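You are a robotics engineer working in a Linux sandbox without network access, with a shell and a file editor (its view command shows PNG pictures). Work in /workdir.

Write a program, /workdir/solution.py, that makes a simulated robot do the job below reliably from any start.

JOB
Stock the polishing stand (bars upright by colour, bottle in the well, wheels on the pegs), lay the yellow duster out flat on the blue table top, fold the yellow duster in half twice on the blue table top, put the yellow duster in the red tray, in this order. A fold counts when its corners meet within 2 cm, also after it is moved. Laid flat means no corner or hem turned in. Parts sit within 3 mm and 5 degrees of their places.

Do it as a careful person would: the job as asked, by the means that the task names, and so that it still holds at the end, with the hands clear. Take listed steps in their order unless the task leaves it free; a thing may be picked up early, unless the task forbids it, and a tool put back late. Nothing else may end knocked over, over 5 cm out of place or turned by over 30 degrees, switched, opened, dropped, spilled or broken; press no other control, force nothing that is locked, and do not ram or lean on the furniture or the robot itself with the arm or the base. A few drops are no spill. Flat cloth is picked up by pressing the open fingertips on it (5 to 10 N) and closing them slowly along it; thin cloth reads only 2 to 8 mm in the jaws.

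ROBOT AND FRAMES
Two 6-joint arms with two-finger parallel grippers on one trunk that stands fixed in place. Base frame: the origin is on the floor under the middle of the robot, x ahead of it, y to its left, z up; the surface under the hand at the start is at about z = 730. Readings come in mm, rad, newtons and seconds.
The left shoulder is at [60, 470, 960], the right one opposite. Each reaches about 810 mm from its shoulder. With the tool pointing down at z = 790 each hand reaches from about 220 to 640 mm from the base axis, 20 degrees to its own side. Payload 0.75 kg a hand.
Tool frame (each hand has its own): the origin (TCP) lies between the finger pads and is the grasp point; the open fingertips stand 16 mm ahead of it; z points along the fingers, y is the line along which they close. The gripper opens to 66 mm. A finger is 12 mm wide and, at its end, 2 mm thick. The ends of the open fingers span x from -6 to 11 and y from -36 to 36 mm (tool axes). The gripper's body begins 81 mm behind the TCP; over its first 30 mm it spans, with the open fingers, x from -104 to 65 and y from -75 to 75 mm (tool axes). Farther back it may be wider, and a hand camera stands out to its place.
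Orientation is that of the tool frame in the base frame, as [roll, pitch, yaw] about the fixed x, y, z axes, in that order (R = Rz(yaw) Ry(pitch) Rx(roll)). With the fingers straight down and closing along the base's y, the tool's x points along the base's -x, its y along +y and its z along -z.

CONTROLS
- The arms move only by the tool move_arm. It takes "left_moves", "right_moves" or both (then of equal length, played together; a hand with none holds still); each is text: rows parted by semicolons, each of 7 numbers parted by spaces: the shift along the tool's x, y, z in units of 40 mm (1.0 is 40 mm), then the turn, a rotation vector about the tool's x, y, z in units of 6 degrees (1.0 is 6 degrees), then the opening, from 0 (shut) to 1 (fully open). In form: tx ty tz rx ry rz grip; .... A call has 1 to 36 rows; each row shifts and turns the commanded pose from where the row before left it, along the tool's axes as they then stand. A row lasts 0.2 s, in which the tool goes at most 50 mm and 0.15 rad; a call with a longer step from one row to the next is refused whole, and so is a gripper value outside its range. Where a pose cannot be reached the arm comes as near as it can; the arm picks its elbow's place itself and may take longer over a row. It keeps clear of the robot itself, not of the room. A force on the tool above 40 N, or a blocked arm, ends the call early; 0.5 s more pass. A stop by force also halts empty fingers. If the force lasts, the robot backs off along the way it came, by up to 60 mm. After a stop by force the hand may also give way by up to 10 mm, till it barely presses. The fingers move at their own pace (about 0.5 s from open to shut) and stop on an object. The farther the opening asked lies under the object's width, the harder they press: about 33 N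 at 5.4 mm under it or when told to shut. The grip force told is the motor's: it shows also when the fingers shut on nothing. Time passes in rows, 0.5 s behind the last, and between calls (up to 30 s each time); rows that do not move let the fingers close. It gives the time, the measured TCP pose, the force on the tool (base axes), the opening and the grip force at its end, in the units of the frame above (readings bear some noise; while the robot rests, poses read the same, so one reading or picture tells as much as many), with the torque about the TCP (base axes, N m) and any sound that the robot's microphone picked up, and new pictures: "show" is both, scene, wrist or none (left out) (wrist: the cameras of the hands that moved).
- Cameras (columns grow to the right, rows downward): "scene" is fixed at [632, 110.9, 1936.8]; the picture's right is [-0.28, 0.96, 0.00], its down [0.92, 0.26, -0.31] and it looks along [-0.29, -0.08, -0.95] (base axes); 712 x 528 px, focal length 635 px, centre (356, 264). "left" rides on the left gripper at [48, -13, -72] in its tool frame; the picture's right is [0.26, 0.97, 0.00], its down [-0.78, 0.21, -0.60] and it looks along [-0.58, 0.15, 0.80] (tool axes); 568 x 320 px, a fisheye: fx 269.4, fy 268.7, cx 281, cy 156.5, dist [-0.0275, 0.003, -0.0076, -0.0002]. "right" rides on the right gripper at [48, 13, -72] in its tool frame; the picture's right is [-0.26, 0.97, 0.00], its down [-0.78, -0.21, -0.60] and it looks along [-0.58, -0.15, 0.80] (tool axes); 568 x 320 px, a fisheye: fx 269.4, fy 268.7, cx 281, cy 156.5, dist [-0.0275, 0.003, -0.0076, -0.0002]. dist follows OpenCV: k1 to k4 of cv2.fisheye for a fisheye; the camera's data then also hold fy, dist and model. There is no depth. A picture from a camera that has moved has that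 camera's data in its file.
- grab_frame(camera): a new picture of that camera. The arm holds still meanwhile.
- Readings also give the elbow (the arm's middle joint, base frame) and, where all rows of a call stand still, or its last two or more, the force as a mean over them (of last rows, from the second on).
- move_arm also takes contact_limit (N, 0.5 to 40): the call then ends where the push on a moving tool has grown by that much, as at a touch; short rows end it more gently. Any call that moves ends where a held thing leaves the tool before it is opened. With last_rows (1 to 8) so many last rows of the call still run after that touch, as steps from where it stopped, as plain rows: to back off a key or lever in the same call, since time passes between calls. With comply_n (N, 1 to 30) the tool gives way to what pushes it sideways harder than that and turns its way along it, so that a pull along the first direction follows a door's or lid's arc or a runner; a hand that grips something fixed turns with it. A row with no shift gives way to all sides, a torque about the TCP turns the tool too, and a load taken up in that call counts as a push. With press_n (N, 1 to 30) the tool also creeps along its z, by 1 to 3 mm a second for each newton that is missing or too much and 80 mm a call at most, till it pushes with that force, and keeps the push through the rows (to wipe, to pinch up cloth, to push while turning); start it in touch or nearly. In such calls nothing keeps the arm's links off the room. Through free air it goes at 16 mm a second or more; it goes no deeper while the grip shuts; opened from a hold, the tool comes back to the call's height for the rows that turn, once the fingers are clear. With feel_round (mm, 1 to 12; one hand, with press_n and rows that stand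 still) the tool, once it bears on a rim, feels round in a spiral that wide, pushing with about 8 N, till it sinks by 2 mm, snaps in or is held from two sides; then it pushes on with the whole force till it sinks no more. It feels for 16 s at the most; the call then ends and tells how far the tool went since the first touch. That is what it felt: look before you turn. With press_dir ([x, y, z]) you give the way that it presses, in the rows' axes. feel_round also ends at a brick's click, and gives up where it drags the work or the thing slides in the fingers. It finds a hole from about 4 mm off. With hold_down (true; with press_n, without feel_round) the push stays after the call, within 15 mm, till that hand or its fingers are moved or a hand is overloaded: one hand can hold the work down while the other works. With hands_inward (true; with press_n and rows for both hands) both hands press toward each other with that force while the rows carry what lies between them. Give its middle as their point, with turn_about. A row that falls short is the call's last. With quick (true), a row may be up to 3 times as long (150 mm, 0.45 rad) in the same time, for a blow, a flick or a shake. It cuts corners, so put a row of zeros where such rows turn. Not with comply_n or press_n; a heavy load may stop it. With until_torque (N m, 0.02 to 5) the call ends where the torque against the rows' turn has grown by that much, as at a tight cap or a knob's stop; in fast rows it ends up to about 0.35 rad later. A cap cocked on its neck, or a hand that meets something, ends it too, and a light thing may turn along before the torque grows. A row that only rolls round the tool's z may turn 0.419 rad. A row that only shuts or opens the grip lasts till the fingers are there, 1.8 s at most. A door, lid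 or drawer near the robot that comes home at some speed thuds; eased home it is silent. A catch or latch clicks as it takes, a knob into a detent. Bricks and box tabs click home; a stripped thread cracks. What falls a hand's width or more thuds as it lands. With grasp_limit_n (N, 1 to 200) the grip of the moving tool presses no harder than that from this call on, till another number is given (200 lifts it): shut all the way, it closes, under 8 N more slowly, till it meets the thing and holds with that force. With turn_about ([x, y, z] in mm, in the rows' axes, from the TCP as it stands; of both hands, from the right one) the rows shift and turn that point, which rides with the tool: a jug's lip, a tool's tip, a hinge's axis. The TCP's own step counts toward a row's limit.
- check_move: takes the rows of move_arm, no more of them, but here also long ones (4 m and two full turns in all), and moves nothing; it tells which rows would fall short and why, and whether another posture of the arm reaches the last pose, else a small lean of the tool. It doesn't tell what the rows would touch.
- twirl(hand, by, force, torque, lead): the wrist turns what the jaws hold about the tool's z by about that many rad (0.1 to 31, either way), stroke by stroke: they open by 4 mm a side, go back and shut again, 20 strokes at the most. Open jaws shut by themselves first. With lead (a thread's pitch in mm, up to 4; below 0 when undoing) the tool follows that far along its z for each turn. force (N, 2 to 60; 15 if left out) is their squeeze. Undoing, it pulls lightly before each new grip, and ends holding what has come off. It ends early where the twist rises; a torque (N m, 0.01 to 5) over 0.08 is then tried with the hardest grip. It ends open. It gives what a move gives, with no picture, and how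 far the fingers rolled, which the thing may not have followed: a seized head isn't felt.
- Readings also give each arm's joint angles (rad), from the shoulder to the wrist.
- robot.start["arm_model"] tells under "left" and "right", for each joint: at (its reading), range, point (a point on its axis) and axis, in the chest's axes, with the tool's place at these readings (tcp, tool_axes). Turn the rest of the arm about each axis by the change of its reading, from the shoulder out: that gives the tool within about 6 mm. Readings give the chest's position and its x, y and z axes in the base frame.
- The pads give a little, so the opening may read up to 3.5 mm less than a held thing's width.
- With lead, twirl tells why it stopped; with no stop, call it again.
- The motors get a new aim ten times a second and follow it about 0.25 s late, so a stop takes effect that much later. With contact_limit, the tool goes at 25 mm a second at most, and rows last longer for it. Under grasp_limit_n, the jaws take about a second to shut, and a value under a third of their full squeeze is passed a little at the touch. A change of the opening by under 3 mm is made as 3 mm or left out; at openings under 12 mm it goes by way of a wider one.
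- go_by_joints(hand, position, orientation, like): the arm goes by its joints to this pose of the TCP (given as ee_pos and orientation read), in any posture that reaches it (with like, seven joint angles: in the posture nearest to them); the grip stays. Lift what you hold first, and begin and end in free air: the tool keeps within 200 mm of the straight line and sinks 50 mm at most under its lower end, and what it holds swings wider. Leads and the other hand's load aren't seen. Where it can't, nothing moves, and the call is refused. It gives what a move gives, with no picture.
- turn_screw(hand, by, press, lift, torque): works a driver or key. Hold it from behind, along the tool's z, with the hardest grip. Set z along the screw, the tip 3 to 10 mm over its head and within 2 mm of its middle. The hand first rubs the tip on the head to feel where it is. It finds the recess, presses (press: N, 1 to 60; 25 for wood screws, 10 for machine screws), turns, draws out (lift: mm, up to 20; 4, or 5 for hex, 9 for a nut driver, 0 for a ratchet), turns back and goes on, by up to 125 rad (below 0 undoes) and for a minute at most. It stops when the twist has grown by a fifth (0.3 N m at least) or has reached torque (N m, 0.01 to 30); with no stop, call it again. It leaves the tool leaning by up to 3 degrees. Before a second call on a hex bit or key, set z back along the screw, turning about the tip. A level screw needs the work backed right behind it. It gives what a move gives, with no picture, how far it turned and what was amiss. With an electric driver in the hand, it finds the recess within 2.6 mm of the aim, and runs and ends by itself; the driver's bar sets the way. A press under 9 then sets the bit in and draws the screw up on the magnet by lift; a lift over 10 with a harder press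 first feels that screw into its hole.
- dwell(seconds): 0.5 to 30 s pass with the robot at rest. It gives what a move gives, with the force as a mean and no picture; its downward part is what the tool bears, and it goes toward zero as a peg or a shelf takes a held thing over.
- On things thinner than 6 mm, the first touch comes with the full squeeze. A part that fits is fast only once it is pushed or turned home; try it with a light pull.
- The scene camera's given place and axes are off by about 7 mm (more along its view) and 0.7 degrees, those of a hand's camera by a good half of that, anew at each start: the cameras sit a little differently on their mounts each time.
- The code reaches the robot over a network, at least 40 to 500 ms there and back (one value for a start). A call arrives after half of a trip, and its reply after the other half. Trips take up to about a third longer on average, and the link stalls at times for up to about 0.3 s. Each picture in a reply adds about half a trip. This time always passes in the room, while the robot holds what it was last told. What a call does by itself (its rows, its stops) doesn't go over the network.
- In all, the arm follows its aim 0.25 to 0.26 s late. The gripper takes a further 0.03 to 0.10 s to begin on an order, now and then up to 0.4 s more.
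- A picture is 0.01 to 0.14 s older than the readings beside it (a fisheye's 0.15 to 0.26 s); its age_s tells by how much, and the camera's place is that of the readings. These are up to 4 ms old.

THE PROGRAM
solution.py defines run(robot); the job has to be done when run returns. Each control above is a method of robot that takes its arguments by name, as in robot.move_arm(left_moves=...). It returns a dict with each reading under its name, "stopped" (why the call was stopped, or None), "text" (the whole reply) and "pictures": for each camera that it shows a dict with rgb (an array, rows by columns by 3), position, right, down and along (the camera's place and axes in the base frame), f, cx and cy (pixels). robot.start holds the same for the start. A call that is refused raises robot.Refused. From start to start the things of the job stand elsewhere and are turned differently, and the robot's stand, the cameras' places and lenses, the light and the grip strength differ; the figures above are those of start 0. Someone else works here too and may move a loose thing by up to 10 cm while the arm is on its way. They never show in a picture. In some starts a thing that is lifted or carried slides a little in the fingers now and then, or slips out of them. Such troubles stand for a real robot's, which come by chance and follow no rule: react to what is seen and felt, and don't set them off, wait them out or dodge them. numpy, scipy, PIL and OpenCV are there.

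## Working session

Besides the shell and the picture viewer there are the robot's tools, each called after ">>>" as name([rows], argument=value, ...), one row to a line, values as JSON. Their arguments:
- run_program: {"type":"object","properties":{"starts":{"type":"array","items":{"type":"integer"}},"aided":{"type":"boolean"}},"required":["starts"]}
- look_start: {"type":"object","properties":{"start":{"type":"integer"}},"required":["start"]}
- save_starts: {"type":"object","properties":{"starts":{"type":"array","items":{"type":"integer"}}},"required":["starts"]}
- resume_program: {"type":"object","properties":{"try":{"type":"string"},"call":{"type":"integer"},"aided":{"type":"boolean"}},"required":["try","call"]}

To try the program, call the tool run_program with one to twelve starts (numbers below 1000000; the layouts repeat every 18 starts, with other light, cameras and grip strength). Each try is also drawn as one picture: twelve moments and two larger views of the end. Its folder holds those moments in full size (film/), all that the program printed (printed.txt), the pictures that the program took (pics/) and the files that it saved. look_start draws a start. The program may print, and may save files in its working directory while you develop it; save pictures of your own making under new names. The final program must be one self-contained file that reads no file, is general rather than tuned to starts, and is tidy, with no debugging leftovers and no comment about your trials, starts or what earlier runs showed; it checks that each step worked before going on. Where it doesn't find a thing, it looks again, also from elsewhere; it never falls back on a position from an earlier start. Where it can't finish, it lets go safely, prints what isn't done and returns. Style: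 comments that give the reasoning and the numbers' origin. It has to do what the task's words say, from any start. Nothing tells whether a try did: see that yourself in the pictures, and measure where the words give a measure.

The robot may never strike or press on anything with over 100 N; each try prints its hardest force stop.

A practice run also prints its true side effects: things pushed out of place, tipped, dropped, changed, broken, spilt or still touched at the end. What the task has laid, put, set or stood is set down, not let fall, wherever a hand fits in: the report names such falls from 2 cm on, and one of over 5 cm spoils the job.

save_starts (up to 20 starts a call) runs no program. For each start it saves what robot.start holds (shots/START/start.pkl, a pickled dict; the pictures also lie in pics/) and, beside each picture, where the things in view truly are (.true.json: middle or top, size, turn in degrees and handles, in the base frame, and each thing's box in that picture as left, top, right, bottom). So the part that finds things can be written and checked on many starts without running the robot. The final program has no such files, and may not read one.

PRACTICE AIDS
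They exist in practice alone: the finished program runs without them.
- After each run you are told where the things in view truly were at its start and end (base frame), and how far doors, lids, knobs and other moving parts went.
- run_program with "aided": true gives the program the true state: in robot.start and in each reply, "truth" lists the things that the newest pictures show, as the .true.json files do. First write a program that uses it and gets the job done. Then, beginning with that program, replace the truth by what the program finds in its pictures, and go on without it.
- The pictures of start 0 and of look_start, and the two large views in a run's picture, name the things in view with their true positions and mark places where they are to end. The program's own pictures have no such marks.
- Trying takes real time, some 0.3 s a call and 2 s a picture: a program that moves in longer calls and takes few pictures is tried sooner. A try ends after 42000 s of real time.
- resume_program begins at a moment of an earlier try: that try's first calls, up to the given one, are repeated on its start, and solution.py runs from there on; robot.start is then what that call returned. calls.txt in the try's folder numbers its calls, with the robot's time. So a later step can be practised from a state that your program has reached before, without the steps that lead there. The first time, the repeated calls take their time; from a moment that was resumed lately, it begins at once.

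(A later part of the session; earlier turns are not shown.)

```bash
cd /workdir && wc -l src/*.py dev/*.py && cat src/00_head.py src/10_arm.py
```

```text
   102 src/00_head.py
   212 src/10_arm.py
   220 src/20_vision.py
   298 src/30_world.py
   206 src/40_parts.py
    77 src/45_room.py
   306 src/50_stock.py
    32 dev/ba0.py
    28 dev/cam0.py
    58 dev/debug.py
    40 dev/emod.py
    24 dev/fing.py
    24 dev/kin0.py
  1433 dev/lib.py
    38 dev/main_c1.py
    18 dev/main_c2.py
    17 dev/main_cal.py
    16 dev/main_fr.py
    14 dev/main_h.py
    16 dev/main_s1.py
    17 dev/off.py
    14 dev/rect.py
    20 dev/rect2.py
    30 dev/replay.py
    87 dev/sfit.py
    13 dev/t1.py
    13 dev/t10.py
    28 dev/t11.py
    10 dev/t12.py
    12 dev/t13.py
    23 dev/t2.py
     9 dev/t3.py
     8 dev/t4.py
    26 dev/t5.py
     8 dev/t6.py
    15 dev/t7.py
    20 dev/t8.py
    11 dev/t9.py
    15 dev/tri.py
  3558 total
"""Stock the polishing stand, spread the duster, fold it twice and put it in the tray.

Lengths are mm, angles rad, poses in the base frame unless a name says otherwise.
"""
import itertools

import cv2
import numpy as np
from scipy.ndimage import map_coordinates
from scipy.optimize import least_squares
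from scipy.spatial.transform import Rotation

TABLE_Z = 730.0
TABLE_HALF = np.array([240.0, 500.0])
PLATFORM_X, PLATFORM_Z = 182.0, 836.0   # front edge and top of the slab that carries the arms
TIP = 16.0                              # the fingertips stand this far ahead of the TCP
FULL_OPEN = 66.0
UP = np.array([0.0, 0.0, 1.0])
DOWN = np.diag([-1.0, 1.0, -1.0])       # fingers down, closing along y, hand camera on the robot's side
DEG = np.pi / 180


class Failed(Exception):
    """A step could not be done."""


def rot_z(angle):
    c, s = np.cos(angle), np.sin(angle)
    return np.array([[c, -s, 0.0], [s, c, 0.0], [0.0, 0.0, 1.0]])


def rot_y(angle):
    c, s = np.cos(angle), np.sin(angle)
    return np.array([[c, 0.0, s], [0.0, 1.0, 0.0], [-s, 0.0, c]])


def rot(vector):
    return cv2.Rodrigues(np.asarray(vector, float))[0]


def rotvec(matrix):
    return Rotation.from_matrix(matrix).as_rotvec()


def wrap(angle, period=2 * np.pi):
    return (angle + period / 2) % period - period / 2


def unit(vector):
    return vector / (np.linalg.norm(vector, axis=-1, keepdims=True) + 1e-12)


def norm(vector):
    return np.linalg.norm(vector, axis=-1)


def at(xy, height):
    """The point that lies `height` over the table at xy."""
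    return np.array([xy[0], xy[1], TABLE_Z + height])


def hand_turn(yaw, lean=0.0):
    """Tool axes with the jaws level: `lean` swings the fingers from straight down toward heading `yaw`."""
    return rot_z(yaw) @ rot_y(-lean) @ DOWN


class Pose:
    """A rigid placement; `a * b` chains two, `a(points)` carries points into the outer frame."""

    def __init__(self, p=(0.0, 0.0, 0.0), R=np.eye(3)):
        self.p, self.R = np.array(p, float), np.array(R, float)

    def __mul__(self, other):
        return Pose(self(other.p), self.R @ other.R)

    def __call__(self, points):
        return np.asarray(points, float) @ self.R.T + self.p

    def inv(self):
        return Pose(-self.R.T @ self.p, self.R.T)

    def moved(self, shift, turn=(0.0, 0.0, 0.0)):
        """Shifted, and turned about its own origin, along the outer axes."""
        return Pose(self.p + shift, rot(turn) @ self.R)

    def raised(self, height):
        return Pose(self.p + height * UP, self.R)

    def backed(self, distance):
        """Drawn back along its own z."""
        return Pose(self.p - distance * self.R[:, 2], self.R)

    def toward(self, other, part):
        return self.moved(part * (other.p - self.p), part * rotvec(other.R @ self.R.T))

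    @property
    def yaw(self):
        return np.arctan2(self.R[1, 0], self.R[0, 0])


def on_table(x, y, yaw=0.0):
    return Pose((x, y, TABLE_Z), rot_z(yaw))
# ---------------------------------------------------------------- arms

ROW_MM, ROW_RAD = 48.0, 0.145           # just under what a row may do


class Arm:
    """One arm. Its joint angles are taken in the right arm's sense and always with the elbow up."""

    def __init__(self, name, start):
        self.name = name
        model = start["arm_model"][name]
        points, chest = np.array(model["point"]), np.array([0.0, 0.0, start["chest position"][2]])
        upper = points[3] - points[1]
        self.shoulder = points[1] + chest
        self.upper, self.fore = norm(upper), norm(points[5] - points[3])
        self.hand = norm(np.array(model["tcp"]) - points[5])
        self.crook = np.arctan2(norm(upper[:2]), upper[2]) - model["at"][1]
        ranges = np.delete(np.array(model["range"]), 2, axis=0)
        # Stay off the joints' ends, off the stretched elbow and off the straight wrist.
        self.low = np.maximum(ranges[:, 0] + 0.08, [-9, -9, self.crook + 0.27, -2.0, 0.2, -9])
        self.high = np.minimum(ranges[:, 1] - 0.06, [9, 9, 2.75, 2.0, 9, 9])
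        self.offset = np.zeros(6)       # true joint angles less their readings, found by calibration
        self.side = np.zeros(6)         # the way each joint last moved, -1 to 1
        self.slack = np.zeros(3)        # how far the aim lies inside what the hand presses on
        self.aim_R = DOWN.copy()        # rows are given in the commanded axes; they start straight down
        self.opening = FULL_OPEN
        self.read(start)

    def read(self, reply):
        turn = Rotation.from_euler("xyz", reply[self.name + "_orientation"]).as_matrix()
        self.read_pose = Pose(reply[self.name + "_ee_pos"], turn)
        self.read_q = self.solve(self.read_pose)
        self.width = reply[self.name + "_width"]
        self.force = np.array(reply[self.name + "_contact_force"])

    @property
    def q(self):
        return self.read_q + self.offset

    @property
    def pose(self):
        return self.forward(self.q)

    def joints_at(self, q):
        """Elbow and wrist."""
        heading = rot_z(q[0])
        elbow = self.shoulder + heading @ rot_y(q[1] + self.crook)[:, 2] * self.upper
        return elbow, elbow + heading @ rot_y(q[1] + q[2])[:, 2] * self.fore

    def forward(self, q):
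        R = rot_z(q[0]) @ rot_y(q[1] + q[2]) @ rot_z(q[3]) @ rot_y(q[4]) @ rot_z(q[5])
        return Pose(self.joints_at(q)[1] + self.hand * R[:, 2], R)

    def solve(self, pose):
        """Joint angles for a tool pose; beyond its reach the arm comes out stretched."""
        w = pose.p - self.hand * pose.R[:, 2] - self.shoulder
        cos_bend = (w @ w - self.upper ** 2 - self.fore ** 2) / (2 * self.upper * self.fore)
        bend = np.arccos(np.clip(cos_bend, -1, 1))
        slope = np.arctan2(np.hypot(w[0], w[1]), w[2])
        slope -= np.arctan2(self.fore * np.sin(bend), self.upper + self.fore * np.cos(bend))
        heading = np.arctan2(w[1], w[0])
        M = (rot_z(heading) @ rot_y(slope + bend)).T @ pose.R
        return np.array([heading, slope - self.crook, bend + self.crook, np.arctan2(M[1, 2], M[0, 2]),
                         np.arccos(np.clip(M[2, 2], -1, 1)), np.arctan2(M[2, 1], -M[2, 0])])

    def room(self, pose):
        """How far the joint nearest to its limit stays off it; below zero the pose is out of reach."""
        q = self.solve(pose)
        return min((q - self.low).min(), (self.high - q).min())

    def play(self, q):
        """How far friction leaves each joint behind its aim: half the gap between the step responses
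        in the two directions. It grows with the load, so at the shoulder with the wrist's reach."""
        reach = norm((self.joints_at(q)[1] - self.shoulder)[:2])
        return np.array([2.2, 2.5 + 0.028 * reach, 4.0, 2.0, 2.0, 1.0]) * 1e-3

    def aims(self, path):
        """Poses to command so that the true hand runs through `path`, friction allowed for."""
        last, side = self.q, self.side.copy()
        poses, sides = [self.forward(self.read_q + self.play(last) * side).moved(self.slack)], [side]
        for pose in path:
            q = np.clip(self.solve(pose), self.low - 0.05, self.high + 0.05)
            side = np.clip(side + (q - last) / 1e-3, -1, 1)     # a step of 2 mrad counts as a reversal
            poses.append(self.forward(q - self.offset + self.play(q) * side))
            sides.append(side)
            last = q
        return poses, sides

    def swing(self, goal, here=None, speed=34.0):
        """A path through free air: the TCP on a straight line, the wrist unwinding as its joints must."""
        here = here or self.pose
        q0, q1 = self.solve(here), self.solve(goal)

        def along(part):
            by_joints = self.forward(q0 + part * (q1 - q0))
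            return Pose(here.p + part * (goal.p - here.p), by_joints.R)

        steps = [along(part) for part in np.linspace(0, 1, 9)]
        if min(self.room(pose) for pose in steps[1:-1]) < min(0.0, self.room(here)):
            def along(part):
                return self.forward(q0 + part * (q1 - q0))
            steps = [along(part) for part in np.linspace(0, 1, 9)]
        return [along(part) for part in eased(rows_needed(steps, speed))]


def rows_needed(poses, speed):
    pairs = list(zip(poses, poses[1:]))
    return max(sum(norm(b.p - a.p) for a, b in pairs) / speed,
               sum(norm(rotvec(b.R @ a.R.T)) for a, b in pairs) / 0.11)


def eased(rows):
    """Fractions of a way that takes `rows` rows at full speed, with a soft start and stop."""
    count = int(np.ceil(rows + (1.5 if rows > 1 else 0.5)))
    index = np.arange(count) + 0.5
    pace = np.minimum(1.0, np.minimum(index, count - index) / 1.5)
    return np.cumsum(pace) / pace.sum()


def line(start, goal, speed=30.0):
    """A straight path, `speed` mm a row at the most."""
    return [start.toward(goal, part) for part in eased(rows_needed([start, goal], speed))]


def through(poses, speed=30.0):
    return [pose for a, b in zip(poses, poses[1:]) for pose in line(a, b, speed)]


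class Mover:
    """Plays paths of true tool poses on the robot."""

    def __init__(self, robot):
        self.robot = robot
        self.left, self.right = Arm("left", robot.start), Arm("right", robot.start)
        self.arms = (self.left, self.right)

    def other(self, arm):
        return self.left if arm is self.right else self.right

    def play(self, paths, openings=None, pressing=False, **options):
        """Run {arm: poses}. `openings` gives an arm one width, or one for each pose.

        With `pressing` the path ends against something. Returns why the robot stopped, or None.
        """
        count = max(len(path) for path in paths.values())
        tracks = {}
        for arm, path in paths.items():
            widths = list(np.atleast_1d((openings or {}).get(arm, arm.opening)))
            widths += widths[-1:] * (count - len(widths))
            tracks[arm] = (*arm.aims(list(path) + [path[-1]] * (count - len(path))), widths)
        rows = {arm: [] for arm in paths}
        for i in range(count):
            pieces = max(max(norm(aims[i + 1].p - aims[i].p) / ROW_MM,
                             norm(rotvec(aims[i + 1].R @ aims[i].R.T)) / ROW_RAD)
                         for aims, _, _ in tracks.values())
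            pieces = int(pieces) + 1
            for arm, (aims, sides, widths) in tracks.items():
                step = ((aims[i + 1].p - aims[i].p) / pieces, rotvec(aims[i + 1].R @ aims[i].R.T) / pieces)
                rows[arm] += [(*step, widths[i], sides[i + 1])] * pieces
        stopped = None
        for first in range(0, len(next(iter(rows.values()))), 36):
            stopped = self.send({arm: rows[arm][first:first + 36] for arm in paths}, options)
            if stopped:
                break
        for arm, path in paths.items():
            short = path[-1].p[2] - arm.pose.p[2]
            arm.slack = min(0.0, short) * UP if pressing and not stopped else np.zeros(3)
        return stopped

    def send(self, rows, options):
        texts, turns = {}, {}
        for arm, steps in rows.items():
            R, lines, turns[arm] = arm.aim_R, [], []
            for shift, turn, width, _ in steps:
                numbers = [*(R.T @ shift / 40), *(R.T @ turn / (6 * DEG)), np.clip(width / FULL_OPEN, 0, 1)]
                lines.append(" ".join("%.5f" % number for number in numbers))
                R = rot(turn) @ R
                turns[arm].append(R)
            texts[arm.name + "_moves"] = ";".join(lines)
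        reply = self.robot.move_arm(**texts, **options)
        for arm in self.arms:
            arm.read(reply)
        for arm, steps in rows.items():
            done = -1
            if reply["stopped"]:
                words = reply["stopped"].replace(":", " ").replace(",", " ").split()
                numbers = [int(b) for a, b in zip(words, words[1:]) if a == "row" and b.isdigit()]
                done = min(numbers[0], len(steps)) - 1 if numbers else -1
            arm.aim_R, arm.opening, arm.side = turns[arm][done], steps[done][2], steps[done][3]
            if norm(rotvec(arm.aim_R @ arm.read_pose.R.T)) > 5 * DEG:
                arm.aim_R = arm.read_pose.R     # the robot has taken its aim back to where it stands
        return reply["stopped"]

    def go(self, arm, *goals, speed=30.0, opening=None, **options):
        """Straight lines through the goals."""
        openings = None if opening is None else {arm: opening}
        return self.play({arm: through([arm.pose, *goals], speed)}, openings, **options)

    def hold_still(self, openings, rows=1, **options):
        """Rows without motion, in which the fingers go to {arm: width, or one width for each row}."""
        steps = {arm: [(np.zeros(3), np.zeros(3), width, arm.side) for width in np.resize(widths, rows)]
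                 for arm, widths in openings.items()}
        return self.send(steps, options)

    def settle(self, goals, within=1.2, tries=3):
        """Correct what friction has left between the hands and their goals."""
        for _ in range(tries):
            off = {arm: [goal] for arm, goal in goals.items()
                   if norm((arm.pose.p - goal.p) * [1, 1, 0.5]) > within}
            if not off:
                return
            self.play(off)
```

```bash
cd /workdir && cat src/20_vision.py
```

```text
# ---------------------------------------------------------------- cameras and edge fitting

class Lens:
    """Maps between a camera's own frame and its pixels (pinhole, or OpenCV's fisheye)."""

    def __init__(self, picture):
        self.focal = np.array([picture["f"], picture.get("fy", picture["f"])])
        self.centre = np.array([picture["cx"], picture["cy"]], float)
        self.dist = picture.get("dist")

    def stretch(self, angle):
        return np.polyval([*self.dist[::-1], 1.0], angle * angle)

    def pixels(self, X):
        if self.dist is None:
            return X[..., :2] / X[..., 2:] * self.focal + self.centre
        radius = np.hypot(X[..., 0], X[..., 1]) + 1e-9
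        angle = np.minimum(np.arctan2(radius, X[..., 2]), 1.4)      # the model turns back beyond 80 degrees
        return X[..., :2] * (angle * self.stretch(angle) / radius)[..., None] * self.focal + self.centre

    def rays(self, pixels):
        m = (np.asarray(pixels, float) - self.centre) / self.focal
        if self.dist is None:
            return unit(np.concatenate([m, np.ones_like(m[..., :1])], -1))
        radius = norm(m) + 1e-9
        angle = radius
        for _ in range(6):
            angle = radius / self.stretch(angle)
        return np.concatenate([m * (np.sin(angle) / radius)[..., None], np.cos(angle)[..., None]], -1)


def given_pose(picture):
    axes = np.array([picture["right"], picture["down"], picture["along"]], float).T
    return Pose(picture["position"], Rotation.from_matrix(axes).as_matrix())


class View:
    """A picture with its camera's pose; `clear` marks the pixels that nothing of the robot covers."""

    def __init__(self, picture, pose):
        self.picture, self.rgb = picture, np.asarray(picture["rgb"], np.float32)
        self.lens, self.pose = Lens(picture), pose
        self.clear = np.ones(self.rgb.shape[:2], bool)
        self.blurred = {}
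        smooth = cv2.GaussianBlur(self.rgb, (0, 0), 0.7)
        logs = np.log(smooth + 4)
        self.light = smooth.mean(2)
        self.chroma = np.dstack([logs[..., 0] - logs[..., 1], logs[..., 2] - logs[..., 1]])

    def project(self, points, pose=None):
        pose = pose or self.pose
        return self.lens.pixels((np.asarray(points, float) - pose.p) @ pose.R)

    def lift(self, pixels, height):
        """The points `height` over the table that show at these pixels."""
        rays = self.lens.rays(pixels) @ self.pose.R.T
        return self.pose.p + rays * (TABLE_Z + height - self.pose.p[2]) / np.minimum(rays[..., 2:], -1e-3)

    def spots(self, height=0.0):
        """The same for every pixel of the picture."""
        return self.lift(np.indices(self.clear.shape)[::-1].transpose(1, 2, 0), height)

    def colours(self, pixels, blur=0.6):
        if blur not in self.blurred:
            self.blurred[blur] = cv2.GaussianBlur(self.rgb, (0, 0), blur)
        where = [pixels[..., 1], pixels[..., 0]]
        return np.stack([map_coordinates(self.blurred[blur][..., k], where, order=1, mode="nearest")
                         for k in range(3)], -1)

    def shows(self, pixels, border=3):
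        rows, columns = self.clear.shape
        x, y = np.rint(pixels[..., 0]).astype(int), np.rint(pixels[..., 1]).astype(int)
        inside = (x >= border) & (x < columns - border) & (y >= border) & (y < rows - border)
        return inside & self.clear[y.clip(0, rows - 1), x.clip(0, columns - 1)]

    def silhouette(self, points):
        """Mask of the convex body that the points span."""
        mask = np.zeros(self.clear.shape, np.uint8)
        pixels = np.clip(self.project(points), -2000, 2000)
        cv2.fillConvexPoly(mask, cv2.convexHull(np.rint(pixels * 8).astype(np.int32)), 1, shift=3)
        return mask > 0

    def cover(self, points, margin=2):
        self.clear = self.clear & ~grown(self.silhouette(points), margin)

    def table_chroma(self, region):
        """The blue top is the commonest bluish thing in a region of the table: take that colour."""
        chroma = self.chroma[region & self.clear]
        bluish = chroma[:, 1] - chroma[:, 0]
        low, high = np.percentile(bluish, (60, 92))
        return np.median(chroma[(bluish >= low) & (bluish <= high)], 0)

    def painted(self, colour):
        """Mask of one colour. Its limits lie between the clusters of log(R/G) and log(B/G), taken
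        against the blue top's own, which cancels the light's and the camera's cast."""
        u, v = (self.chroma - self.reference).transpose(2, 0, 1)
        if colour == "blue":
            mask = (v - u > 0.24) & (u < -0.1)
        elif colour == "green":
            mask = (u < -0.15) & (v < -0.3)
        elif colour == "brown":
            mask = (u > 0.42) & (u < 0.8) & (v < -0.55 * u) & (v > -1.25 * u)
        elif colour == "red":
            mask = (u > 0.65) & (v > -0.55 * u)
        elif colour == "yellow":
            mask = (v < -0.55) & (u > 0.1) & (v < -1.5 * u)
        else:
            mask = (np.hypot(u - 0.19, v + 0.22) < 0.16)        # grey or white
        return mask & (self.light > 22) & self.clear


def grown(mask, pixels):
    """A mask widened by so many pixels, or narrowed if the number is negative."""
    disc = cv2.getStructuringElement(cv2.MORPH_ELLIPSE, (2 * abs(pixels) + 1,) * 2)
    return (cv2.dilate if pixels > 0 else cv2.erode)(mask.astype(np.uint8), disc) > 0


def blobs(mask, least):
    """Connected pieces of a mask with at least so many pixels, largest first."""
    count, labels, stats, _ = cv2.connectedComponentsWithStats(mask.astype(np.uint8))
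    order = sorted(range(1, count), key=lambda k: -stats[k, cv2.CC_STAT_AREA])
    return [labels == k for k in order if stats[k, cv2.CC_STAT_AREA] >= least]


def mask_pixels(mask):
    return np.argwhere(mask)[:, ::-1].astype(float)


# An edge model is an array with one row per sample: point, direction across the edge, direction
# along it, and the mix of R, G, B that rises across it (all zero: any change of colour will do).
RED, GREEN, BLUE = (1, 0, 0), (0, 1, 0), (0, 0, 1)
BLUISH, LIGHT, ANY = (-1.5, 0, 1.5), (0.4, 0.4, 0.4), (0, 0, 0)


def edge_line(a, b, across, mix, step=4.0):
    a, b = np.array(a, float), np.array(b, float)
    count = max(2, int(norm(b - a) / step))
    parts = (np.arange(count) + 1.0) / (count + 1)
    return np.c_[a + parts[:, None] * (b - a), np.tile([*across, *unit(b - a), *mix], (count, 1))]


def edge_box(x0, x1, y0, y1, z, mix, inward, step=4.0):
    """A level rectangle whose colour rises inward (1) or outward (-1)."""
    corners = np.array([(x0, y0, z), (x1, y0, z), (x1, y1, z), (x0, y1, z)], float)
    return np.vstack([edge_line(a, b, inward * np.cross(UP, unit(b - a)), mix, step)
                      for a, b in zip(corners, np.roll(corners, -1, 0))])


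def ring(radius, z, count=32):
    angles = np.arange(count) * 2 * np.pi / count
    return np.c_[radius * np.cos(angles), radius * np.sin(angles), np.full(count, float(z))]


def edge_ring(centre, radius, mix, inward, count=32):
    out = ring(1.0, 0.0, count)
    return np.c_[centre + radius * out, -inward * out, np.cross(UP, out), np.tile(mix, (count, 1))]


def edge_pixels(view, seen_from, edges):
    """Pixels and unit normals of the edges for a camera at `seen_from` in the edges' own frame."""
    pixels = view.project(edges[:, :3], seen_from)
    along = unit(view.project(edges[:, :3] + 0.1 * edges[:, 6:9], seen_from) - pixels)
    normals = np.c_[-along[:, 1], along[:, 0]]
    across = view.project(edges[:, :3] + 0.1 * edges[:, 3:6], seen_from) - pixels
    return pixels, normals * np.where(np.sum(normals * across, 1) < 0, -1, 1)[:, None]


class Matches:
    """For each edge sample, the nearest strong edge of the right kind within `reach` pixels."""

    def __init__(self, view, seen_from, edges, reach):
        pixels, normals = edge_pixels(view, seen_from, edges)
        shown = view.shows(pixels)
        edges, pixels, normals = edges[shown], pixels[shown], normals[shown]
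        offsets = np.arange(-reach - 1, reach + 1.1, 0.5)
        colours = view.colours(pixels[:, None] + offsets[:, None] * normals[:, None], max(0.6, reach / 6))
        change, offsets = colours[:, 2:] - colours[:, :-2], offsets[1:-1]
        mixes = edges[:, None, 9:12]
        rise = np.where(mixes.any(-1), np.sum(change * mixes, -1), norm(change) / 1.5)
        peaks = (rise[:, 1:-1] >= rise[:, :-2]) & (rise[:, 1:-1] >= rise[:, 2:])
        best = np.argmax(peaks * rise[:, 1:-1] * np.exp(-0.5 * (offsets[1:-1] / reach) ** 2), 1) + 1
        before, top, after = (rise[np.arange(len(rise)), best + k] for k in (-1, 0, 1))
        found = (top >= before) & (top >= after) & (top > 6 / max(1.0, reach / 5))   # 6 levels a pixel beat the grain
        shift = offsets[best] + 0.25 * (before - after) / np.minimum(before - 2 * top + after, -1e-6)
        self.view, self.sought = view, len(edges)
        self.points, self.normals = edges[found, :3], normals[found]
        self.pixels = (pixels + shift[:, None] * normals)[found]

    def misses(self, seen_from):
        return np.sum((self.view.project(self.points, seen_from) - self.pixels) * self.normals, 1)

    def hits(self, seen_from, within=0.9):
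        return int(np.sum(np.abs(self.misses(seen_from)) < within))


def softened(misses, scale):
    """Residuals whose squares follow Cauchy's loss, so that wrong matches count little."""
    return scale * np.sign(misses) * np.sqrt(np.log1p((misses / scale) ** 2))


def fit_edges(view, edges, seen_from, spread, reaches=(8, 5, 3, 2)):
    """Fit numbers x, each about as large as `spread` says, until the edges lie on the picture's.

    seen_from(x) is the camera's pose in the edges' frame; `edges` may be a function of that pose.
    Returns x, the count of samples that agree and the count that were in view.
    """
    spread = np.asarray(spread, float)
    x, matches = np.zeros(len(spread)), None
    for reach in reaches:
        matches = Matches(view, seen_from(x), edges(seen_from(x)) if callable(edges) else edges, reach)
        x = least_squares(lambda v: np.r_[softened(matches.misses(seen_from(v)), reach / 4), v / spread],
                          x, x_scale=spread, max_nfev=10).x
    return x, matches.hits(seen_from(x)), matches.sought


def edge_score(view, seen_from, edges, blur=2.0):
    """How well signed edges agree with the picture: a broad measure for coarse searches."""
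    pixels, normals = edge_pixels(view, seen_from, edges)
    change = view.colours(pixels + 1.5 * blur * normals, blur) - view.colours(pixels - 1.5 * blur * normals, blur)
    return float(np.sum(np.tanh(np.sum(change * edges[:, 9:12], 1) / 40) * view.shows(pixels)))
```

```bash
cd /workdir && cat src/30_world.py
```

```text
# ---------------------------------------------------------------- the fixed things and calibration

# The stand in its own frame (middle of the plate, on the table), measured in close pictures of it.
PLATE_HALF, PLATE_TOP, RACK_TOP, PEG_TOP = (62.0, 130.0), 6.0, 24.5, 36.0
STAND_BOX = (-62.0, 62.0, -130.0, 130.0, 0.0, RACK_TOP)
RACK = (11.3, 62.3, -70.5, 130.4)
POCKETS = [(36.7, 28.0 + 60.1 * k) for k in (-1, 0, 1)]
TAG_X, TAG_HALF = (13.7, 21.4), 17.0
WELL, WELL_RADIUS = (35.0, -100.0), 23.0
PEGS = [(-25.0, 85.2 * k) for k in (1, 0, -1)]
BAR_COLOURS = ("blue", "green", "brown")


def stand_edges():
    (x, y), z = PLATE_HALF, PLATE_TOP
    edges = [edge_line((-x, -y, z), (-x, y, z), (1, 0, 0), RED),
             edge_line((-x, -y, z), (10, -y, z), (0, 1, 0), RED),
             edge_line((-x, y, z), (5, y, z), (0, -1, 0), RED),
             edge_box(*RACK, RACK_TOP, RED, 1),
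             edge_ring((*WELL, RACK_TOP - 0.6), WELL_RADIUS, RED, 1),
             edge_ring((WELL[0] - 0.2, WELL[1], RACK_TOP - 0.6), 16.8, RED, -1)]
    for px, py in POCKETS:
        edges.append(edge_box(*TAG_X, py - TAG_HALF, py + TAG_HALF, RACK_TOP, (0.5, 0.2, 0.3), -1, 2.5))
        # The far wall's chamfer is bright, so that edge shows 1.6 mm short of the opening's.
        edges.append(edge_box(px - 12.6, px + 10.7, py - 19.0, py + 19.0, RACK_TOP, GREEN, -1))
    return np.vstack(edges)


def table_edges():
    """The near edge and both ends of the blue top; the far edge lies in the wall's shade."""
    x, y = TABLE_HALF - 0.7             # the rim is a little rounded
    return np.vstack([edge_line((-x, -y, 0), (-x, y, 0), (1, 0, 0), BLUISH, 10),
                      edge_line((-x, -y, 0), (x, -y, 0), (0, 1, 0), BLUE, 10),
                      edge_line((-x, y, 0), (x, y, 0), (0, -1, 0), BLUE, 10)])


def fingertip_edges(width):
    """The outline of both fingertips as the hand camera sees it, in the tool frame."""
    edges = []
    for side in (-1, 1):
        near, far = np.array([8.2, side * width / 2, TIP]), np.array([-1.4, side * width / 2, TIP])
        edges += [edge_line(near, far, (0, -side, 0), LIGHT, 0.8),
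                  edge_line(near + (0, side * 0.5, 0), near + (1.4, side * 9.0, -14), (0, 0, 1), LIGHT, 1.2),
                  edge_line(far, far + (-2.1, 0, -14), (0, -side, 0), LIGHT, 1.2)]
    return np.vstack(edges)


STAND_EDGES, TABLE_EDGES = stand_edges(), table_edges()


def finger_bodies(width):
    """Corner points of two convex bodies that hold the fingers, in the tool frame."""
    return [np.array([(x, side * (width / 2 + y), z) for z, xs, ys in
                      ((TIP, (-2, 9), (0, 2)), (-35, (-11, 16), (0, 36)), (-62, (-16, 24), (0, 46)))
                      for x in xs for y in ys]) for side in (-1, 1)]


def box_points(x0, x1, y0, y1, z0, z1):
    return np.array(list(itertools.product((x0, x1), (y0, y1), (z0, z1))), float)


def arm_bodies(arm):
    """Corner points of convex bodies that hold an arm, in the base frame."""
    elbow, wrist = arm.joints_at(arm.q)
    cube, pose = box_points(-55, 55, -55, 55, -55, 55), arm.pose
    return [np.vstack([cube + arm.shoulder, cube + elbow]), np.vstack([cube + elbow, cube + wrist]),
            pose(box_points(-115, 70, -80, 80, -200, -60)), *(pose(body) for body in finger_bodies(arm.width))]


class World(Mover):
    """The robot with what its cameras have learnt about its own errors and the fixed things.

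    The joints' readings are off by a constant angle each, and every camera sits a little off its
    given place. All of these are fitted together to the edges of the stand and of the table.
    """

    # How far each unknown may be expected to be off: a little over what the robot's description gives.
    SPREAD = {"scene": [6.0, 6.0, 12.0] + [0.7 * DEG] * 3, "stand": [50.0, 50.0, 0.2], "table": [50.0, 50.0, 0.2]}
    for hand in ("left", "right"):
        SPREAD[hand] = [0.7 * DEG] * 3 + [3 * DEG] * 3
        SPREAD[hand + " mount"] = [4.0, 4.0, 6.0] + [0.3 * DEG] * 3

    def __init__(self, robot):
        super().__init__(robot)
        self.errors = {name: np.zeros(len(spread)) for name, spread in self.SPREAD.items()}
        pictures = robot.start["pictures"]
        self.given = {"scene": given_pose(pictures["scene"])}
        for arm in self.arms:
            self.given[arm.name] = arm.read_pose.inv() * given_pose(pictures[arm.name])
        self.sightings, self.references = [], {}
        self.tag_votes = np.zeros((len(POCKETS), len(BAR_COLOURS)))

    def mount(self, arm, errors=None):
        """The hand camera in the tool frame."""
        error = (errors or self.errors)[arm.name + " mount"]
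        return self.given[arm.name].moved(error[:3], error[3:])

    def camera_pose(self, arm, read_q, errors):
        if arm is None:
            return self.given["scene"].moved(errors["scene"][:3], errors["scene"][3:])
        return arm.forward(read_q + errors[arm.name]) * self.mount(arm, errors)

    def thing_pose(self, name, errors=None):
        return on_table(*(self.given[name] + (errors or self.errors)[name]))

    @property
    def stand(self):
        return self.thing_pose("stand")

    @property
    def table(self):
        return self.thing_pose("table")

    def look(self, arm=None):
        """A new picture from an arm's camera, or from the scene camera."""
        name = arm.name if arm else "scene"
        picture = self.robot.grab_frame(camera=name)["pictures"][name]
        read_q = arm.read_q if arm else None
        view = View(picture, self.camera_pose(arm, read_q, self.errors))
        view.arm, view.read_q = arm, read_q
        if arm:
            rows, columns = np.indices(view.clear.shape)
            view.clear = np.hypot(columns - view.lens.centre[0], rows - view.lens.centre[1]) < 265   # the lens's rim
            for body in finger_bodies(arm.width):
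                view.cover(arm.pose(body), 3)
        else:
            for body in arm_bodies(self.left) + arm_bodies(self.right):
                view.cover(body, 0)
            view.cover(box_points(-240, PLATFORM_X, -590, 590, PLATFORM_Z - 60, PLATFORM_Z), 0)
        if name not in self.references:
            self.references[name] = view.table_chroma(self.over_table(view.spots(), -10))
        view.reference = self.references[name]
        return view

    def over_table(self, points, margin=0.0):
        """Which points lie over the blue top, widened by `margin`; till that is found, right ahead."""
        if "table" not in self.given:
            return (np.abs(points[..., :2] - (450, 100)) < (200, 400)).all(-1)
        return (np.abs(self.table.inv()(points)[..., :2]) < TABLE_HALF + margin).all(-1)

    def seen_from(self, view, thing, errors=None):
        """The camera's pose in a thing's frame."""
        errors = errors or self.errors
        if thing == "fingers":
            return self.mount(view.arm, errors)
        return self.thing_pose(thing, errors).inv() * self.camera_pose(view.arm, view.read_q, errors)

    def adjust(self, scale=0.6):
        """Fit all errors to all sightings."""
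        names = list(self.SPREAD)
        spread = np.concatenate([self.SPREAD[name] for name in names])
        cuts = np.cumsum([len(self.SPREAD[name]) for name in names])[:-1]

        def residuals(x):
            errors = dict(zip(names, np.split(x, cuts)))
            # Neighbouring samples share their errors, so each counts for less than its own 0.3 px.
            return np.concatenate([x / spread] + [
                softened(matches.misses(self.seen_from(matches.view, thing, errors)), scale) * 0.7
                for thing, matches in self.sightings])

        x = least_squares(residuals, np.concatenate([self.errors[name] for name in names]),
                          x_scale=spread, max_nfev=12).x
        self.errors = dict(zip(names, np.split(x, cuts)))
        for arm in self.arms:
            arm.offset = self.errors[arm.name]

    def sight_stand(self, view, search):
        """Match the stand's edges, from a camera whose direction may be `search` off. True if found."""
        guess = self.seen_from(view, "stand")
        steps = np.arange(-search, search + 1e-6, 0.8 * DEG) if search else [0.0]
        rolls = (-3 * DEG, 0.0, 3 * DEG) if search else [0.0]
        trials = [guess * Pose(R=rot(turn)) for turn in itertools.product(steps, steps, rolls)]
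        trials.sort(key=lambda pose: -edge_score(view, pose, STAND_EDGES[::2]))
        fits = []
        for trial in trials[:4]:
            x, hits, sought = fit_edges(view, STAND_EDGES, lambda x: trial.moved(x[:3], x[3:]),
                                        [10.0] * 3 + [0.05] * 3, (6, 4, 3, 2))
            fits.append((hits, sought, trial.moved(x[:3], x[3:])))
        hits, sought, pose = max(fits, key=lambda fit: fit[0])
        note("stand seen", view.arm.name, hits, sought)
        if hits < max(50, 0.5 * sought):
            return False
        self.sightings.append(("stand", Matches(view, pose, STAND_EDGES, 2)))
        for k, (_, y) in enumerate(POCKETS):
            pixels = view.project([(np.mean(TAG_X), y + dy, RACK_TOP) for dy in range(-12, 13, 4)], pose)
            columns, rows = np.rint(pixels[view.shows(pixels)]).astype(int).T
            self.tag_votes[k] += [view.painted(colour)[rows, columns].sum() for colour in BAR_COLOURS]
        return True

    def sight_fingers(self, views):
        """Match the fingertips' outline, which ties the camera's mount to the jaws.

        In the mean of several pictures the dark fingers stay sharp and all else blurs to grey.
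        """
        arm = views[0].arm
        mean = View(dict(views[0].picture, rgb=np.mean([view.rgb for view in views], 0)), views[0].pose)
        mean.arm = arm
        edges, guess = fingertip_edges(arm.width), self.given[arm.name]
        trials = [guess.moved(shift) for shift in itertools.product(range(-10, 11), range(-8, 9), range(-12, 13, 4))]
        trial = max(trials, key=lambda pose: edge_score(mean, pose, edges[::2]))
        x, hits, sought = fit_edges(mean, edges, trial.moved, [3.0] * 3, (6, 4, 3, 2))
        note("fingers seen", arm.name, hits, sought, trial.moved(x).p - guess.p)
        if hits > 0.5 * sought:
            self.sightings += 2 * [("fingers", Matches(mean, trial.moved(x), edges, 2))]

    def sight_table(self, view, reach):
        matches = Matches(view, self.seen_from(view, "table"), TABLE_EDGES, reach)
        self.sightings.append(("table", matches))

    def park(self, *arms):
        """Beside the shoulders the hands hide nothing of the table from above."""
        paths = {}
        for arm in arms or self.arms:
            outward = np.sign(arm.shoulder[1])
            goal = Pose(arm.shoulder + (215, outward * 170, 10), hand_turn(outward * 20 * DEG))
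            if norm(arm.pose.p - goal.p) > 40:
                paths[arm] = arm.swing(goal)
        if paths:
            self.play(paths)

    def find_table_and_stand(self, view):
        """First places of both in the scene camera's picture. True if they are found."""
        def best_of(edges, trials, blur):
            return max(trials, key=lambda t: edge_score(view, on_table(*t).inv() * view.pose, edges, blur))

        blue = blobs((norm(view.chroma - view.reference) < 0.09) & view.clear, 5000)
        if not blue:
            return False
        spots = view.lift(mask_pixels(grown(blue[0], -2)), 0)[:, :2]
        middle = np.percentile(spots, (1, 99), axis=0).mean(0)
        trials = itertools.product(middle[0] + np.arange(-60, 61, 10), middle[1] + np.arange(-100, 101, 10),
                                   np.arange(-8, 9, 2) * DEG)
        self.given["table"] = np.array(best_of(TABLE_EDGES[::2], trials, 3.0))

        grey = blobs(grown(grown(view.painted("grey") & self.over_table(view.spots(), -15), -2), 2), 1500)
        if not grey:
            return False
        middle = np.median(view.lift(mask_pixels(grey[0]), 12), 0)
        trials = itertools.product(middle[0] + np.arange(-18, 19, 6), middle[1] + np.arange(-18, 19, 6),
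                                   np.arange(-180, 180, 4) * DEG)
        self.given["stand"] = np.array(best_of(STAND_EDGES[::3], trials, 2.0))
        for reach in (6, 4, 2, 2):
            self.sightings = [("stand", Matches(view, self.seen_from(view, "stand"), STAND_EDGES, reach))]
            self.sight_table(view, 2 * reach)
            self.adjust(reach / 4)
        matches = self.sightings[0][1]
        note("scene stand", matches.hits(self.seen_from(view, "stand")), matches.sought, self.stand.p, self.table.p)
        return matches.hits(self.seen_from(view, "stand")) > 0.45 * matches.sought

    def viewpoint(self, arm, target, yaw, lean, lowest=150.0):
        """The nearest pose in reach whose camera has `target` in the free part of its picture."""
        R = hand_turn(yaw, lean)
        sight = R @ unit(np.array([-0.4, -0.08 * np.sign(self.given[arm.name].p[1]), 0.92]))
        for distance in range(150, 560, 20):
            pose = Pose(target - distance * sight - R @ self.given[arm.name].p, R)
            if (pose.p[2] > TABLE_Z + lowest and arm.room(pose) > 0.03 and pose.p[0] > PLATFORM_X + 60
                    and pose.p[0] < self.table.p[0] + TABLE_HALF[0] - 150):
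                return pose
        return None

    def calibrate(self):
        self.park()
        if not any(self.find_table_and_stand(self.look()) for _ in range(3)):
            raise Failed("the stand and the table were not found")
        # Views of the stand that differ in heading and lean separate the joints' errors;
        # views along the table's edges carry the fit into the rest of the left arm's work space.
        plans = {self.right: [(0, 0), (50, 10), (-45, 0), (80, 25), (10, -20), (25, 30)],
                 self.left: [(-55, 20), (-85, 30), (-30, 35), (-110, 20), (-65, 40)]}
        for arm, turns in plans.items():
            views, seen = [], 0
            for yaw, lean in turns:
                pose = self.viewpoint(arm, self.stand.p, yaw * DEG, lean * DEG)
                if pose is None or seen == 4:
                    continue
                self.play({arm: arm.swing(pose)})
                views.append(self.look(arm))
                if self.sight_stand(views[-1], 2.4 * DEG if seen else 8.8 * DEG):
                    seen += 1
                    self.adjust()
            if not seen:
                raise Failed("the %s hand's camera did not find the stand" % arm.name)
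            for spot, yaw in (((-170, -50), -130), ((-150, 330), 70)) if arm is self.left else (((-170, -250), 120),):
                pose = self.viewpoint(arm, self.table((*spot, 0)), yaw * DEG, 0.0)
                if pose is not None:
                    self.play({arm: arm.swing(pose)})
                    views.append(self.look(arm))
            self.park(arm)
            self.sight_fingers(views)
            earlier = list(self.sightings)
            for reach in (8, 4, 2):
                self.sightings = list(earlier)
                for view in views:
                    self.sight_table(view, reach)
                self.adjust(max(0.6, reach / 4))


def note(*words):
    pass
```

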